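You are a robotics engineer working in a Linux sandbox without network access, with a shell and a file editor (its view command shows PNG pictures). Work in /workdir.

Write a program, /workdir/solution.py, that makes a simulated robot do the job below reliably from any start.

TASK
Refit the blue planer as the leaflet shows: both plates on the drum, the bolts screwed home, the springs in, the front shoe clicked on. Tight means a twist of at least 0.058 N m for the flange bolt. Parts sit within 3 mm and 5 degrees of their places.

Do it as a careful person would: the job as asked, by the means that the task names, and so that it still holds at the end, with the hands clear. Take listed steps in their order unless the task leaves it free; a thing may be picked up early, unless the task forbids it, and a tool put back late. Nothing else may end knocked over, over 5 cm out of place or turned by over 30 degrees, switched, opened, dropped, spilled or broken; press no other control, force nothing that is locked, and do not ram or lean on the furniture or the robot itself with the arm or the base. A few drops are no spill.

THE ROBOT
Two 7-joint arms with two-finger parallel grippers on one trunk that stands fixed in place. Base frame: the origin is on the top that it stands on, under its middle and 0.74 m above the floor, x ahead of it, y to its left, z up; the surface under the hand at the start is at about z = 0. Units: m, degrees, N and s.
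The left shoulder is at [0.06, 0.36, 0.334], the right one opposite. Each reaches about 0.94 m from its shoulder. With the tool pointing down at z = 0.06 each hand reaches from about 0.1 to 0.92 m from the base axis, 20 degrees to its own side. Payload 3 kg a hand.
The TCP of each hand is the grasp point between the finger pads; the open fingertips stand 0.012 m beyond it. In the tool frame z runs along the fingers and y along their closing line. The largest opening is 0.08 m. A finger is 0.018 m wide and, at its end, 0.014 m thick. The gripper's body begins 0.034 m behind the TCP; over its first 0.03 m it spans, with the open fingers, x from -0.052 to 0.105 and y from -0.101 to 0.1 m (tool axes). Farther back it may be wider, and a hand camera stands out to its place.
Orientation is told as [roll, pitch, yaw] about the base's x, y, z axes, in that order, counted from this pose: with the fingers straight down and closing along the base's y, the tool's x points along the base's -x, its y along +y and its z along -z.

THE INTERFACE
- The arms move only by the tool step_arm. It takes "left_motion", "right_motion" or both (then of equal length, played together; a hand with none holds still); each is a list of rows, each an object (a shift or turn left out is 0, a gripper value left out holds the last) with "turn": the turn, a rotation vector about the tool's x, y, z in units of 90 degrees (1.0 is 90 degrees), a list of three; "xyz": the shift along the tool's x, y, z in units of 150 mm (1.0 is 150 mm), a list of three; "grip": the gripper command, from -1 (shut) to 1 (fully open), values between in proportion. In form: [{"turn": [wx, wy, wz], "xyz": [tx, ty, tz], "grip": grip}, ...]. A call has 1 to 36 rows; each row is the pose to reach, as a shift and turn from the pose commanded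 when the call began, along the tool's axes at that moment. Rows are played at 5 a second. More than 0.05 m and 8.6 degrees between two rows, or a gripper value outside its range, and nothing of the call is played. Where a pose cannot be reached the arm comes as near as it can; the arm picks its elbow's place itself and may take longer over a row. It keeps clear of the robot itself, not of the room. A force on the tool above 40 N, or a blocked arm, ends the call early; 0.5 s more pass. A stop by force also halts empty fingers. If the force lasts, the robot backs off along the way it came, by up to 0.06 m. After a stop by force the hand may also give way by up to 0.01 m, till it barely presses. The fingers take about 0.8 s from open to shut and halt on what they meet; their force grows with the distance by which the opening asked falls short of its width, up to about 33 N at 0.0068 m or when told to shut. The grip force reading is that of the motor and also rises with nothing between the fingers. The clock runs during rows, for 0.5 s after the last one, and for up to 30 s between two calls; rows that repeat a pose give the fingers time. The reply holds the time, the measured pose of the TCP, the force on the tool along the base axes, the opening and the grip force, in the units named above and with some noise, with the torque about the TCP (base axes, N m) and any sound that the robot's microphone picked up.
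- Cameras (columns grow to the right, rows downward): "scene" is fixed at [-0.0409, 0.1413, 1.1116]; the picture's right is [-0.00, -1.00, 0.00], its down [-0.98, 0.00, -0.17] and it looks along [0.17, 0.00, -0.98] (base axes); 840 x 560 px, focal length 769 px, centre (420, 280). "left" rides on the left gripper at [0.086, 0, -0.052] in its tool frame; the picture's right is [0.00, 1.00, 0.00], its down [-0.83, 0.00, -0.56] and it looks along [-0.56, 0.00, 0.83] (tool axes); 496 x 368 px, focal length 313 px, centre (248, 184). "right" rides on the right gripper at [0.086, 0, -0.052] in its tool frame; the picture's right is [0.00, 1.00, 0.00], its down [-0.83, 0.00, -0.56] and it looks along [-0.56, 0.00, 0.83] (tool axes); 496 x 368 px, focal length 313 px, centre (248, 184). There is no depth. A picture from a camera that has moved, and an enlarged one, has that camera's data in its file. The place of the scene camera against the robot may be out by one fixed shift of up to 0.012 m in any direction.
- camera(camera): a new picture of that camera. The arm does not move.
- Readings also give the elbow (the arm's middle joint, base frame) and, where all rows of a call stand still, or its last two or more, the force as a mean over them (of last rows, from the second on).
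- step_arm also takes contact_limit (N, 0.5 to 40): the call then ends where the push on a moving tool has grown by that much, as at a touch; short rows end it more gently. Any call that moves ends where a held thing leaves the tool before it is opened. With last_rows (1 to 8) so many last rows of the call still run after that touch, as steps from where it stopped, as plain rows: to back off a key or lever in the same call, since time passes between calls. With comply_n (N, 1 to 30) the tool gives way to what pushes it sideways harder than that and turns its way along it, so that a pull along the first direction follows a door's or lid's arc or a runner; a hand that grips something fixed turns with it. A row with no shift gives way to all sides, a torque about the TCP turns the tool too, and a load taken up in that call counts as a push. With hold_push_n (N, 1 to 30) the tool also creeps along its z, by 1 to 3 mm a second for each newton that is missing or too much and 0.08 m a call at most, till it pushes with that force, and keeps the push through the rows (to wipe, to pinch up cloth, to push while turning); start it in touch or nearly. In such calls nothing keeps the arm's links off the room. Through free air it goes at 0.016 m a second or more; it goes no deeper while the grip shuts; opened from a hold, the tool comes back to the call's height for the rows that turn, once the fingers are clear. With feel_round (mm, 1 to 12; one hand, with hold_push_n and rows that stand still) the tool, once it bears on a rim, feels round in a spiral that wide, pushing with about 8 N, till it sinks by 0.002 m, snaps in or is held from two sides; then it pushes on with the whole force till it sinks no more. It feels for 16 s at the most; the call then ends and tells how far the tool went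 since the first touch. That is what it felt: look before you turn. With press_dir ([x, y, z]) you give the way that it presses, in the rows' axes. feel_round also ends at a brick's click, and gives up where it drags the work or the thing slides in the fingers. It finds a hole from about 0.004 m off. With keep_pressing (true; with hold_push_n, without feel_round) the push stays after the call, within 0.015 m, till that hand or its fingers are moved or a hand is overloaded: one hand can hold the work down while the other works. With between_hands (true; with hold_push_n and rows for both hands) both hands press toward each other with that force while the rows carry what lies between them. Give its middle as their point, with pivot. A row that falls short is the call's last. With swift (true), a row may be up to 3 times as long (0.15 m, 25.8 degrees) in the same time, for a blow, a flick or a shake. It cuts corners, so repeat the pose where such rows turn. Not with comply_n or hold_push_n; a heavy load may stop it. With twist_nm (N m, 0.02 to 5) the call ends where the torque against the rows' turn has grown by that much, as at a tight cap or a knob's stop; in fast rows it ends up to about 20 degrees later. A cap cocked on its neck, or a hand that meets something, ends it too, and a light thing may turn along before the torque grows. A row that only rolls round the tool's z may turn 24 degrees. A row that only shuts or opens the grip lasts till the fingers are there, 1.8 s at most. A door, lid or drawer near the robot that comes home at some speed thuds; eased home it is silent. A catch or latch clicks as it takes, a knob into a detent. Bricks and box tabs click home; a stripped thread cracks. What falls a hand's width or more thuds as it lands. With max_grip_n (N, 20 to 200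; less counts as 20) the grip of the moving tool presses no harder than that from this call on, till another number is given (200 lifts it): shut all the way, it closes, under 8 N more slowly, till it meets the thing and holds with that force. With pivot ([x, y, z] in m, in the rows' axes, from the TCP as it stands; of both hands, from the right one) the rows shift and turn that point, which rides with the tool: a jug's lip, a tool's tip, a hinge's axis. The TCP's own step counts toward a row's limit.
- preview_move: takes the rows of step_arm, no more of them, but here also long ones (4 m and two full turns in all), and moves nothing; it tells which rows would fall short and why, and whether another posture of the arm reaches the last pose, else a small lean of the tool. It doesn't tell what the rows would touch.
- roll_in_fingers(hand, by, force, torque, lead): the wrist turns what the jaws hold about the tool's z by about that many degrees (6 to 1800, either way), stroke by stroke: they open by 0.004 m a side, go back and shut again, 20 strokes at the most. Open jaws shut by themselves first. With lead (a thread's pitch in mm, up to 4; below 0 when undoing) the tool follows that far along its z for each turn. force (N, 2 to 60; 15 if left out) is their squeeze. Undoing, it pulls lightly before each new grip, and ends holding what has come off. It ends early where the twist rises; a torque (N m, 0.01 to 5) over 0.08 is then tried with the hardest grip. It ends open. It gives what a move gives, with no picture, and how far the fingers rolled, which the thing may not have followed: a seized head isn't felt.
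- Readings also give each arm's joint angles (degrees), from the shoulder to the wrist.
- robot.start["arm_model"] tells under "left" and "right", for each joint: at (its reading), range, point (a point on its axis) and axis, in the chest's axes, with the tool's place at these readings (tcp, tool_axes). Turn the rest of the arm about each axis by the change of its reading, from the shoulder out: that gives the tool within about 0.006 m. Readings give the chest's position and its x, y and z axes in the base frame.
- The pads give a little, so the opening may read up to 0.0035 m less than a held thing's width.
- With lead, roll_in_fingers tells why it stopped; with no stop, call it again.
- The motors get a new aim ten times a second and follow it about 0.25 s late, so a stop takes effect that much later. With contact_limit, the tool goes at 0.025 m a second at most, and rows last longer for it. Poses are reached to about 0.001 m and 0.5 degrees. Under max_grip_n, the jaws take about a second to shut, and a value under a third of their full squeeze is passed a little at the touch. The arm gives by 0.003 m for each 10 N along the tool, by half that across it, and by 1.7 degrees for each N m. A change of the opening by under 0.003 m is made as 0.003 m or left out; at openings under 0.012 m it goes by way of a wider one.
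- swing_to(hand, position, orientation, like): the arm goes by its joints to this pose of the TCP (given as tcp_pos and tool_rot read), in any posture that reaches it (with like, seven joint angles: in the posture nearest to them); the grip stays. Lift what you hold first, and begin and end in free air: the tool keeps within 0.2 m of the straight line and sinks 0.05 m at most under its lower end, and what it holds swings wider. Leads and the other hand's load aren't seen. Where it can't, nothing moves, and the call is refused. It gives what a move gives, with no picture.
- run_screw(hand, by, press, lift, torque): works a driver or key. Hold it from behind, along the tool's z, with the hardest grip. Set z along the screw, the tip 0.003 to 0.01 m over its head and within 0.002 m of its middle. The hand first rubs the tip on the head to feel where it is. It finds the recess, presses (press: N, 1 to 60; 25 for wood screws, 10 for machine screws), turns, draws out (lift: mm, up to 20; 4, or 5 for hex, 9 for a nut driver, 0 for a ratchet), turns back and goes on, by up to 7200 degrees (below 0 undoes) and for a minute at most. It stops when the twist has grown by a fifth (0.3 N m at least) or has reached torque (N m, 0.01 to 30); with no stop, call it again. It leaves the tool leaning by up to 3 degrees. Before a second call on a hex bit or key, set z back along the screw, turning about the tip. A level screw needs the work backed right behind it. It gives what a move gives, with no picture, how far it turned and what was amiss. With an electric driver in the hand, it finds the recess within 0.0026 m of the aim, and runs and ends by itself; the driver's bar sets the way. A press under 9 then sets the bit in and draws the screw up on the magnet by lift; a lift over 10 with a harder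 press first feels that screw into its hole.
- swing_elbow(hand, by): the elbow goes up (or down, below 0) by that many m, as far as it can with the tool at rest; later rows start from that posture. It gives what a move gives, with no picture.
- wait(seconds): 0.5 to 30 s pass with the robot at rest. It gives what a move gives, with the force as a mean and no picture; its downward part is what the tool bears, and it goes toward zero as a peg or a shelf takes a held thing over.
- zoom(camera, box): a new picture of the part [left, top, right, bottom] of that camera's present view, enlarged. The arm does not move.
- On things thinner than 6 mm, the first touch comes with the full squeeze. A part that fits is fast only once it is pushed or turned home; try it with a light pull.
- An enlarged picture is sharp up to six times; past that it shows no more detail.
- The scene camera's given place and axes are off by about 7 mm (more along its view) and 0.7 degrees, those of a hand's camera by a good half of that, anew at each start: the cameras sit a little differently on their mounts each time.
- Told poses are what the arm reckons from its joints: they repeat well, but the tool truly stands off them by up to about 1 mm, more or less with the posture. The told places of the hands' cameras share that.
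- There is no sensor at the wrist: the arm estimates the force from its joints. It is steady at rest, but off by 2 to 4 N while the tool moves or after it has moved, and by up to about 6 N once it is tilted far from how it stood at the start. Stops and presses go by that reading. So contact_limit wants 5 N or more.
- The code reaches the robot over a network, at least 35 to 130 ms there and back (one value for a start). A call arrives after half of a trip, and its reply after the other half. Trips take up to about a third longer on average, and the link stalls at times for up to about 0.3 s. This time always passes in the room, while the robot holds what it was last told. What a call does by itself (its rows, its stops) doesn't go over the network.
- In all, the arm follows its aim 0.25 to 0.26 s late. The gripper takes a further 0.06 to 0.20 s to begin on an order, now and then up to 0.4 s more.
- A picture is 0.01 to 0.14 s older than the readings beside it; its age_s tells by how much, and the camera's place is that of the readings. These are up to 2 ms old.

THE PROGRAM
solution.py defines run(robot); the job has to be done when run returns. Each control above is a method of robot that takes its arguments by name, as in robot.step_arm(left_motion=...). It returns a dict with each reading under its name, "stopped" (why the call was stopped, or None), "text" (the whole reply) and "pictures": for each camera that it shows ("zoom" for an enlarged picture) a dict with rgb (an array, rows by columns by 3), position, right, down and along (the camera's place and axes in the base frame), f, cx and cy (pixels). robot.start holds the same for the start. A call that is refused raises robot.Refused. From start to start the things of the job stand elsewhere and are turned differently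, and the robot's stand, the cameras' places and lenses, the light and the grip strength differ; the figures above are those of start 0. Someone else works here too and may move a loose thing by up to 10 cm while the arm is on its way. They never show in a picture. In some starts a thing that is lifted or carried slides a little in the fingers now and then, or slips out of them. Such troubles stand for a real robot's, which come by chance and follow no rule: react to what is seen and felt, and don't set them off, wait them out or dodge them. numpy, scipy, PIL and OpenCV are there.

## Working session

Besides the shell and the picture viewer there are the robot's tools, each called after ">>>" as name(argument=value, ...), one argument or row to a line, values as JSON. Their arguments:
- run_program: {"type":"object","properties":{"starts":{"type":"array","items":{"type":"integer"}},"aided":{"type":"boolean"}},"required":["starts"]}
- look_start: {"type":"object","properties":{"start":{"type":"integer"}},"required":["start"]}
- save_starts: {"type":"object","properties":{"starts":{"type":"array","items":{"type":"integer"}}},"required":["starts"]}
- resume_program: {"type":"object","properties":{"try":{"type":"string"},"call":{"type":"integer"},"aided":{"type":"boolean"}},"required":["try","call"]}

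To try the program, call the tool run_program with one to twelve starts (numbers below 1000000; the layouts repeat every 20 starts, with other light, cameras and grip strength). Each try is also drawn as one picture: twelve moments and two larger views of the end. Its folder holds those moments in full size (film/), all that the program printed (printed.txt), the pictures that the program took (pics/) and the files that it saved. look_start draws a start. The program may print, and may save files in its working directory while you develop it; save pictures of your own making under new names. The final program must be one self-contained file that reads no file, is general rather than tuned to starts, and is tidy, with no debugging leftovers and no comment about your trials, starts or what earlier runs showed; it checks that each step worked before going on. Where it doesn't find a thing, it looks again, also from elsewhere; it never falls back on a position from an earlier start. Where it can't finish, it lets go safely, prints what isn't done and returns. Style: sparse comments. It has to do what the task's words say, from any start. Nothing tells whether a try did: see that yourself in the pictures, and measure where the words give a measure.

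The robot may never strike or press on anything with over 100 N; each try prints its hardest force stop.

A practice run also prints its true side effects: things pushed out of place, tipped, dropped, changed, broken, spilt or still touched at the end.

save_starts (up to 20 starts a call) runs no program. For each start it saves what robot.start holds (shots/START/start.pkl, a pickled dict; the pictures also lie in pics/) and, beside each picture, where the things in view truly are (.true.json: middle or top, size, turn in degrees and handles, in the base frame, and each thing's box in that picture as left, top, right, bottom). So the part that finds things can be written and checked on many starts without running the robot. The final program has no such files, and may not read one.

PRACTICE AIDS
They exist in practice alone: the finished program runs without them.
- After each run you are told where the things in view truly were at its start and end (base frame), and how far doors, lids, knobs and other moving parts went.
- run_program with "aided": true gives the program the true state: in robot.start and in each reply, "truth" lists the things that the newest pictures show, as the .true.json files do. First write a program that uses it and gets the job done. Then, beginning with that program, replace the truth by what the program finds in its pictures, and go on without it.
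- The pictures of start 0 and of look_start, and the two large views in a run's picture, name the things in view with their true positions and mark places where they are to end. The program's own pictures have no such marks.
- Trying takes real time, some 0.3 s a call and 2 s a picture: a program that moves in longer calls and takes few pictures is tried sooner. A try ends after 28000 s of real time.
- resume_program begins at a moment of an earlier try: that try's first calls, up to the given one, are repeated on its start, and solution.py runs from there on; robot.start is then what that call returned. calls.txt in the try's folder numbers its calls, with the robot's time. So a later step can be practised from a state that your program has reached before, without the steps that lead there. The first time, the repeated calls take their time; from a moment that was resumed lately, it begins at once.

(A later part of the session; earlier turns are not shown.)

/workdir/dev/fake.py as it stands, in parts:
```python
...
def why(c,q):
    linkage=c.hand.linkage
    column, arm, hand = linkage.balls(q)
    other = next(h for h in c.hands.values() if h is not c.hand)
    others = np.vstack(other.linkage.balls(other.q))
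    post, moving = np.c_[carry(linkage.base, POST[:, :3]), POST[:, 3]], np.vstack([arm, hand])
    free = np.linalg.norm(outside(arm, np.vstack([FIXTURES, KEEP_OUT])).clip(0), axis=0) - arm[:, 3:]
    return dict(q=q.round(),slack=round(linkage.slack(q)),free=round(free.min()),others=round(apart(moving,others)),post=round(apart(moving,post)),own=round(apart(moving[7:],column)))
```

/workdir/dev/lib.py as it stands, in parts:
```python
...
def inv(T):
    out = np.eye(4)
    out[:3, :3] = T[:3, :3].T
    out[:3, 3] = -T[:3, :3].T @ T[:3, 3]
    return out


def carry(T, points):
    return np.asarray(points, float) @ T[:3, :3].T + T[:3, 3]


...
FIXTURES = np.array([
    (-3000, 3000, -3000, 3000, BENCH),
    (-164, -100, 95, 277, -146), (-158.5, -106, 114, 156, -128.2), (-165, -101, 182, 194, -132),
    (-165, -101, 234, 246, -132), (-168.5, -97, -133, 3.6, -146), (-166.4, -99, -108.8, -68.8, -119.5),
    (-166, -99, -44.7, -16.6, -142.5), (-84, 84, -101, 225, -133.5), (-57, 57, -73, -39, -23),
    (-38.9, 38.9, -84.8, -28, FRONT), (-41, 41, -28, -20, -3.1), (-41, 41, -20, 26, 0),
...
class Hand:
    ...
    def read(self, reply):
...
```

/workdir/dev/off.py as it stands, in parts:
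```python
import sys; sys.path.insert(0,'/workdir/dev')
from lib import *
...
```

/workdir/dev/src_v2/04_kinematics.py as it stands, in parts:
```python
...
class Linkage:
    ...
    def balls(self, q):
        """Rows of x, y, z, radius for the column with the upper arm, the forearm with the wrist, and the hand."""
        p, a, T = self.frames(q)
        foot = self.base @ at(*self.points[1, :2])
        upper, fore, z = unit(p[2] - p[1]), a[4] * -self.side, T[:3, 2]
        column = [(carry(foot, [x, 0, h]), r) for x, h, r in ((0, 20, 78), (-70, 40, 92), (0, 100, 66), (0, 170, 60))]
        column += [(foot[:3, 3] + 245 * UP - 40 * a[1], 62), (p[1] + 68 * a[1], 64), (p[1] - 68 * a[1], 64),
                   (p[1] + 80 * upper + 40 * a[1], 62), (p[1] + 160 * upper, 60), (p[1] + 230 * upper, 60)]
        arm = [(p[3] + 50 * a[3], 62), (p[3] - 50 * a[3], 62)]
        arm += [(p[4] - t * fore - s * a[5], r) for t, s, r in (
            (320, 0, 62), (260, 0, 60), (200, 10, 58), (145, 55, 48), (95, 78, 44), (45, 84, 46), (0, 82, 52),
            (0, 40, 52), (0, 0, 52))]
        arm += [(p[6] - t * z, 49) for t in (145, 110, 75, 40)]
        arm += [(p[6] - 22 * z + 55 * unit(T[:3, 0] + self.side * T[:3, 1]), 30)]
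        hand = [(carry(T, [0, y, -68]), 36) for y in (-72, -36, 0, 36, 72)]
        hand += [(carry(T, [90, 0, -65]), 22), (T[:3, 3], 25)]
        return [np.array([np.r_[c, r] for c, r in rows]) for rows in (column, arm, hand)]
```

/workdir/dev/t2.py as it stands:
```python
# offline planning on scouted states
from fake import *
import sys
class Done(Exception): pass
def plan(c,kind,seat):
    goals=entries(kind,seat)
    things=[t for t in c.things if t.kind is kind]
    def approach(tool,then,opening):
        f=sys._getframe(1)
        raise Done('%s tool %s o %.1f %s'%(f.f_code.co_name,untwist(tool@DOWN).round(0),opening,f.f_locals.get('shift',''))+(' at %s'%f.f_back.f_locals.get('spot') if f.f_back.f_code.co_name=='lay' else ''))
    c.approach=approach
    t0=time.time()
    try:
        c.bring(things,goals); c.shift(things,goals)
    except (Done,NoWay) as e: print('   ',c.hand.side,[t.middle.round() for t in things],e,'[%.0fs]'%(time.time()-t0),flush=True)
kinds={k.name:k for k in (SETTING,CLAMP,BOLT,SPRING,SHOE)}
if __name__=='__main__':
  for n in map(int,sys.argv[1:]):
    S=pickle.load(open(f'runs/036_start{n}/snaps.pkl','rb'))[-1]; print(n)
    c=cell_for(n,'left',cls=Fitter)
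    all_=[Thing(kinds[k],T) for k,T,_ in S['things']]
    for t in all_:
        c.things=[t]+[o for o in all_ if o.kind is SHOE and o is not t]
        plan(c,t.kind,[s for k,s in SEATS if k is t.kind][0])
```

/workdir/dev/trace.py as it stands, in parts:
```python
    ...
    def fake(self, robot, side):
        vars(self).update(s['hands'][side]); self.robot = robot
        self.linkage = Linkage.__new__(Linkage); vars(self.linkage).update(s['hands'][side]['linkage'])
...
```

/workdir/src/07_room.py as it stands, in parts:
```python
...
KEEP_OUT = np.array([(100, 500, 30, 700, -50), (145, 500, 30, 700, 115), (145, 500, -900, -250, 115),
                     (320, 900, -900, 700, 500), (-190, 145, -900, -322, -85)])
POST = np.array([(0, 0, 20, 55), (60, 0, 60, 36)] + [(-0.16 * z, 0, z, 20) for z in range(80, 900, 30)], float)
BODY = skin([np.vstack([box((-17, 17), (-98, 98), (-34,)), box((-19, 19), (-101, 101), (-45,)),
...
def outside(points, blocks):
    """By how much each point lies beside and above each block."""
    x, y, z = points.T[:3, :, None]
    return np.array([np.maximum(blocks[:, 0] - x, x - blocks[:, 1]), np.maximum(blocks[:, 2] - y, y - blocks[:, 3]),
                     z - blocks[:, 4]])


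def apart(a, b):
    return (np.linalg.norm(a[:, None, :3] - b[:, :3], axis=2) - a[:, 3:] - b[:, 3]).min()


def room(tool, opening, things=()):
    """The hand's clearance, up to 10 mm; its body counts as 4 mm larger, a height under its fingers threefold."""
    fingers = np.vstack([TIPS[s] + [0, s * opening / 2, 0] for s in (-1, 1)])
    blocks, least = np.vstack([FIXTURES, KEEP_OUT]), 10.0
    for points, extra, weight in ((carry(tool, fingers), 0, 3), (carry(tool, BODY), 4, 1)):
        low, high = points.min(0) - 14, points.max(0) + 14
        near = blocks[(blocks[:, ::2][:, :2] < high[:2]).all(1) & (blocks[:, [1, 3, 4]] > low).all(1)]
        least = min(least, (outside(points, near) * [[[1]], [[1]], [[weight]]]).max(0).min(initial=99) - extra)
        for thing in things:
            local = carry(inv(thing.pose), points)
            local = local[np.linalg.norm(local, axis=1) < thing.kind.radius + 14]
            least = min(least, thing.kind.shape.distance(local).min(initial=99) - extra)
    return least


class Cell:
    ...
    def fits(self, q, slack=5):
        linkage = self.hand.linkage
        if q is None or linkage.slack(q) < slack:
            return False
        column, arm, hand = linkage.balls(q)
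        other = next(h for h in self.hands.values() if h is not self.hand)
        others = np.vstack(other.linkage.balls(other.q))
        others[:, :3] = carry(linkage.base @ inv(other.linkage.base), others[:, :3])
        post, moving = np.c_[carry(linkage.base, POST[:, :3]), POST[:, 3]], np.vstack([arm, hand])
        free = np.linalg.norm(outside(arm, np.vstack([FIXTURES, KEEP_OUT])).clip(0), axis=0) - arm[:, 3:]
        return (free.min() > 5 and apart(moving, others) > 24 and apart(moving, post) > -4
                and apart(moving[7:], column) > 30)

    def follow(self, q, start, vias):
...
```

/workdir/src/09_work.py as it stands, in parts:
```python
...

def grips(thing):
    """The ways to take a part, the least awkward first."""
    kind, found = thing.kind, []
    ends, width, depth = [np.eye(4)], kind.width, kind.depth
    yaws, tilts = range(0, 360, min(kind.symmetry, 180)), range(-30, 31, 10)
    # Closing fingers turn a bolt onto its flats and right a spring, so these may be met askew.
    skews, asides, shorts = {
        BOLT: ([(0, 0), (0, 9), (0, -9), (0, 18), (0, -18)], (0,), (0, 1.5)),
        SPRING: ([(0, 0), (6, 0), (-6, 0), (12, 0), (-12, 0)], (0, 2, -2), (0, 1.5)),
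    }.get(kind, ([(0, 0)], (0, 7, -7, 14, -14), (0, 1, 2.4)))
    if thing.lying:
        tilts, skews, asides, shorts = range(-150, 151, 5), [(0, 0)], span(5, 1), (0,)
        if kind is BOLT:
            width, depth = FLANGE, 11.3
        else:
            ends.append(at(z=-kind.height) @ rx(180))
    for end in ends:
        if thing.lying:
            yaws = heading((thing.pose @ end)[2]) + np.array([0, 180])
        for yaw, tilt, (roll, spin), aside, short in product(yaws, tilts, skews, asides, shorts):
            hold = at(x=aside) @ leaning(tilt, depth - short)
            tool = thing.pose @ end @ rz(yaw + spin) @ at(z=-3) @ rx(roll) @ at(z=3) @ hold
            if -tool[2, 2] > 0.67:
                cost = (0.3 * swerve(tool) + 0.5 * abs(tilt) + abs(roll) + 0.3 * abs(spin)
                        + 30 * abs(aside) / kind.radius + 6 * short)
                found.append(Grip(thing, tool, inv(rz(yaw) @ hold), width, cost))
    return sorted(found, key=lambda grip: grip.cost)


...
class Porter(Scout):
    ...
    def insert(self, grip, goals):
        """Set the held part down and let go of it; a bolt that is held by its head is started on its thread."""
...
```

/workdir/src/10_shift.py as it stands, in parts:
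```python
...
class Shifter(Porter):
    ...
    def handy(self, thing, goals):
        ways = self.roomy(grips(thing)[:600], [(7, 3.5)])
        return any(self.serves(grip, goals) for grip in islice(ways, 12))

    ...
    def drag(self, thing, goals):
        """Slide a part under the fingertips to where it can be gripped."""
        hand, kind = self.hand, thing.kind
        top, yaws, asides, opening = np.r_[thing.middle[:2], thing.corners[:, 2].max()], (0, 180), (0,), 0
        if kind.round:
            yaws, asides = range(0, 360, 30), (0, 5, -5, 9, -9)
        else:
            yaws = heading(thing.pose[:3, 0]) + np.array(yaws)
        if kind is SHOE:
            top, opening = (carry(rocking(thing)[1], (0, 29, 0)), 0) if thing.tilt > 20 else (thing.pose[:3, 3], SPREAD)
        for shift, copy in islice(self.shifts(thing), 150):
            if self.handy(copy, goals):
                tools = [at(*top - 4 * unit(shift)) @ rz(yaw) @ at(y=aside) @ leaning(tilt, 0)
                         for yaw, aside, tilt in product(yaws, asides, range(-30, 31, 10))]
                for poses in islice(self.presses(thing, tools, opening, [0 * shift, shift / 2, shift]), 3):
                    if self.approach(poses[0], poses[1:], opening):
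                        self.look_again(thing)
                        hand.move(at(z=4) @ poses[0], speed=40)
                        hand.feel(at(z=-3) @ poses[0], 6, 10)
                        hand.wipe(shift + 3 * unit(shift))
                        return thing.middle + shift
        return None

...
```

View /workdir/view/a.png

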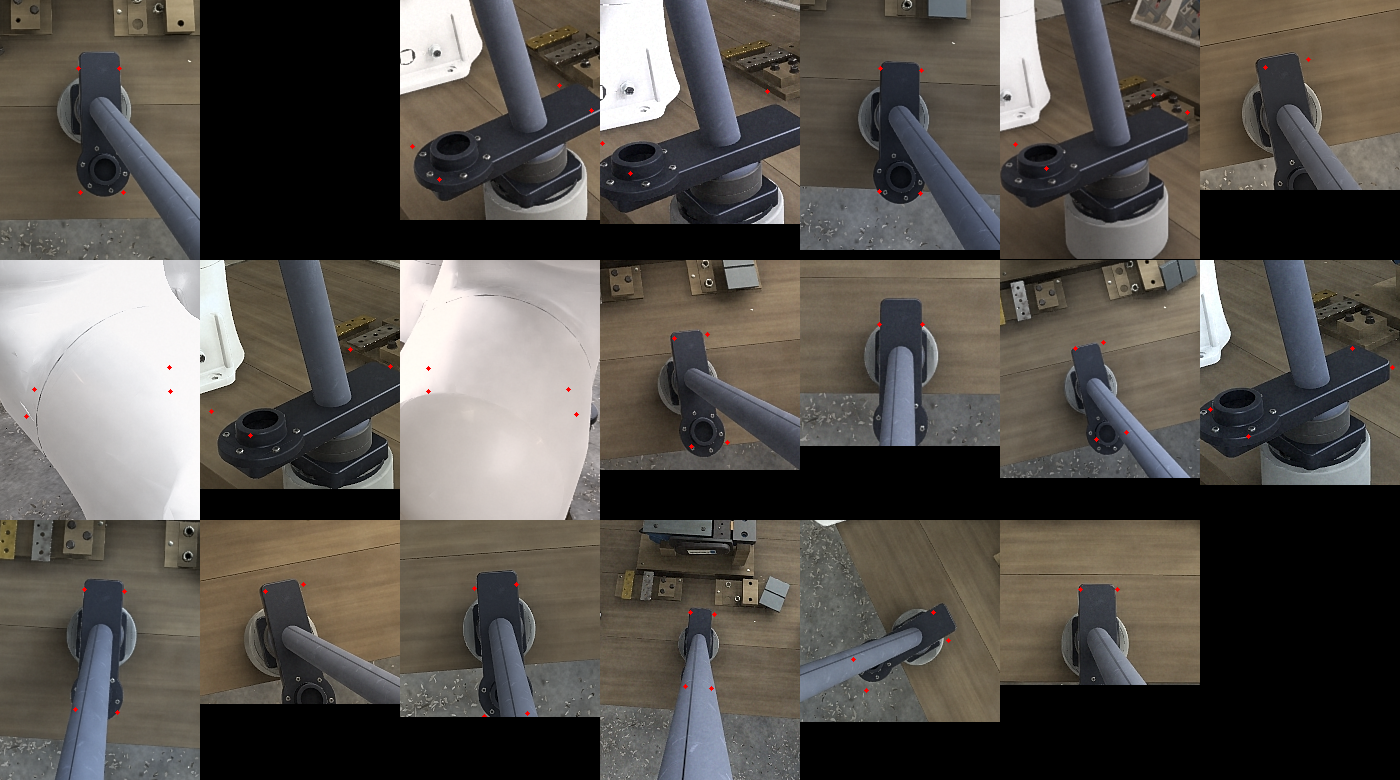

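```bash
cd /workdir && cat > dev/ed.py <<'E'
def sub(p,a,b):
    p='/workdir/'+p; s=open(p).read(); assert s.count(a)==1,(p,a,s.count(a)); open(p,'w').write(s.replace(a,b))
E
python3 - <<'E'
import sys; sys.path.insert(0,'/workdir/dev')
from ed import sub
sub('src/07_room.py',"POST = np.array([(0, 0, 20, 55), (60, 0, 60, 36)] + [(-0.16 * z, 0, z, 20) for z in range(80, 900, 30)], float)",
"""# The mast between the arms and its foot, in the base frame.
MAST = np.array([(-0.16 * z, 0, z, 20) for z in range(110, 900, 30)], float)
MAST_FOOT = np.array([(-130, 73, -27, 27, 106), (-54, 54, -54, 54, 55)], float)""")
sub('src/07_room.py',"""        post, moving = np.c_[carry(linkage.base, POST[:, :3]), POST[:, 3]], np.vstack([arm, hand])
        free = np.linalg.norm(outside(arm, np.vstack([FIXTURES, KEEP_OUT])).clip(0), axis=0) - arm[:, 3:]
        return (free.min() > 5 and apart(moving, others) > 24 and apart(moving, post) > -4
                and apart(moving[7:], column) > 30)
""","""        moving = np.vstack([arm, hand])
        local = np.c_[carry(inv(linkage.base), moving[:, :3]), moving[:, 3]]
        return (over(arm, np.vstack([FIXTURES, KEEP_OUT])) > 5 and over(local, MAST_FOOT) > 5
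                and apart(local, MAST) > -4 and apart(moving, others) > 24 and apart(moving[7:], column) > 30)
""")
sub('src/07_room.py',"def room(tool","""def over(balls, blocks):
    return (np.linalg.norm(outside(balls, blocks).clip(0), axis=0) - balls[:, 3:]).min()


def room(tool""")
sub('src/04_kinematics.py',"hand += [(carry(T, [90, 0, -65]), 22), (T[:3, 3], 25)]","hand += [(carry(T, [90, 0, z]), 21) for z in (-56, -74)] + [(carry(T, [-32, 0, -62]), 28), (T[:3, 3], 25)]")
sub('src/09_work.py','def grips(thing):','def grips(thing, plain=False):')
sub('src/09_work.py',"    if thing.lying:\n        tilts,","    if plain and kind.round:\n        skews, asides, shorts = [skews[0], *skews[3:]], (0,), (0,)\n    if thing.lying:\n        tilts,")
sub('src/10_shift.py',"grips(thing)[:600]","grips(thing, plain=True)")
sub('src/10_shift.py',"(0, 5, -5, 9, -9)","(0, 4, -4, 8, -8, 11, -11)")
sub('dev/fake.py',"""    post, moving = np.c_[carry(linkage.base, POST[:, :3]), POST[:, 3]], np.vstack([arm, hand])
""","""    moving = np.vstack([arm, hand]); local = np.c_[carry(inv(linkage.base), moving[:, :3]), moving[:, 3]]
""")
sub('dev/fake.py',"post=round(apart(moving,post))","post=round(apart(local,MAST)),foot=round(over(local,MAST_FOOT))")
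E
dev/build.sh; (python3 dev/t2.py 0 5 12 > /tmp/o1.txt 2>&1 &  python3 dev/t2.py 18 7 6 > /tmp/o2.txt 2>&1; wait); cat /tmp/o1.txt /tmp/o2.txt
```

```text
0
    left [array([-137., -162., -138.])] drag tool [-137. -148.  -94.   -1.   20.    6.] o 0.0 [  0. -12.   0.] [1s]
    left [array([-130.,  -63., -138.])] drag tool [-126.  -53. -117.    0.   -0.    0.] o 0.0 [-27.   9.   0.] [59s]
    left [array([-115.,  -33., -138.])] bring tool [-117.  -33. -124.    6.   -1.  -15.] o 35.0  [2s]
5
    left [array([-147., -128., -134.])] drag tool [-143. -121.  -89.   -0.   -0.  -15.] o 0.0 [-36. -24.   0.] [1s]
    left [array([-152.,  -32., -138.])] bring tool [-152.  -32. -124.    0.   -0.   29.] o 35.0  [1s]
    left [array([-113.,  -32., -138.])] bring tool [-114.  -31. -124.  -12.  -20.    3.] o 35.0  [4s]
12
    left [array([-134., -147., -134.])] there is no way to grip the front shoe [14s]
    left [array([-105.,  -55., -138.])] drag tool [-103.  -51. -116.    0.  -20.    0.] o 0.0 [-48.   0.   0.] [34s]
    left [array([-156.,  -52., -138.])] bring tool [-158.  -51. -124.  -10.   -8.   75.] o 35.0  [2s]
18
    left [array([-145., -142., -134.])] drag tool [-143. -133.  -89.    0.   -0.    6.] o 0.0 [-12. -24.   0.] [0s]
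    left [array([-152.,  -32., -138.])] bring tool [-152.  -32. -124.    0.   -0.   -2.] o 35.0  [1s]
    left [array([-132.,  -63., -138.])] drag tool [-129.  -53. -117.    0.   -0.    0.] o 0.0 [-21.   9.   0.] [46s]
7
    left [array([-138., -163., -138.])] drag tool [-139. -149.  -95.    0.   -0.    3.] o 0.0 [  0. -12.   0.] [1s]
    left [array([-127.,  -60., -138.])] drag tool [-123.  -50. -117.    0.   -0.    0.] o 0.0 [-27.   6.   0.] [43s]
    left [array([-114.,  -31., -138.])] bring tool [-116.  -32. -124.    1.  -10.   11.] o 35.0  [1s]
6
    left [array([-126., -145., -133.])] bring tool [-126. -148. -110.    6.    6.  -89.] o 65.0  [0s]
    left [array([-115.,  -31., -138.])] bring tool [-117.  -31. -124.   -0.  -10.   -1.] o 35.0  [1s]
    left [array([-128.,  -61., -138.])] drag tool [-124.  -51. -117.    0.   -0.    0.] o 0.0 [-27.   6.   0.] [46s]
```

```bash
cd /workdir && wc -l src/* && cat dev/build.sh
```

```text
  200 src/01_math.py
  123 src/02_models.py
  240 src/03_vision.py
   74 src/04_kinematics.py
  127 src/05_hand.py
   50 src/06_calib.py
  176 src/07_room.py
  127 src/08_search.py
  191 src/09_work.py
  124 src/10_shift.py
  106 src/11_fit.py
 1538 total
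#!/bin/bash
# build.sh [extra files...] : concatenates src/*.py (+ extras) into solution.py ; lib.py = src only
cd /workdir; cat src/*.py > dev/lib.py; cat src/*.py "$@" > solution.py
```

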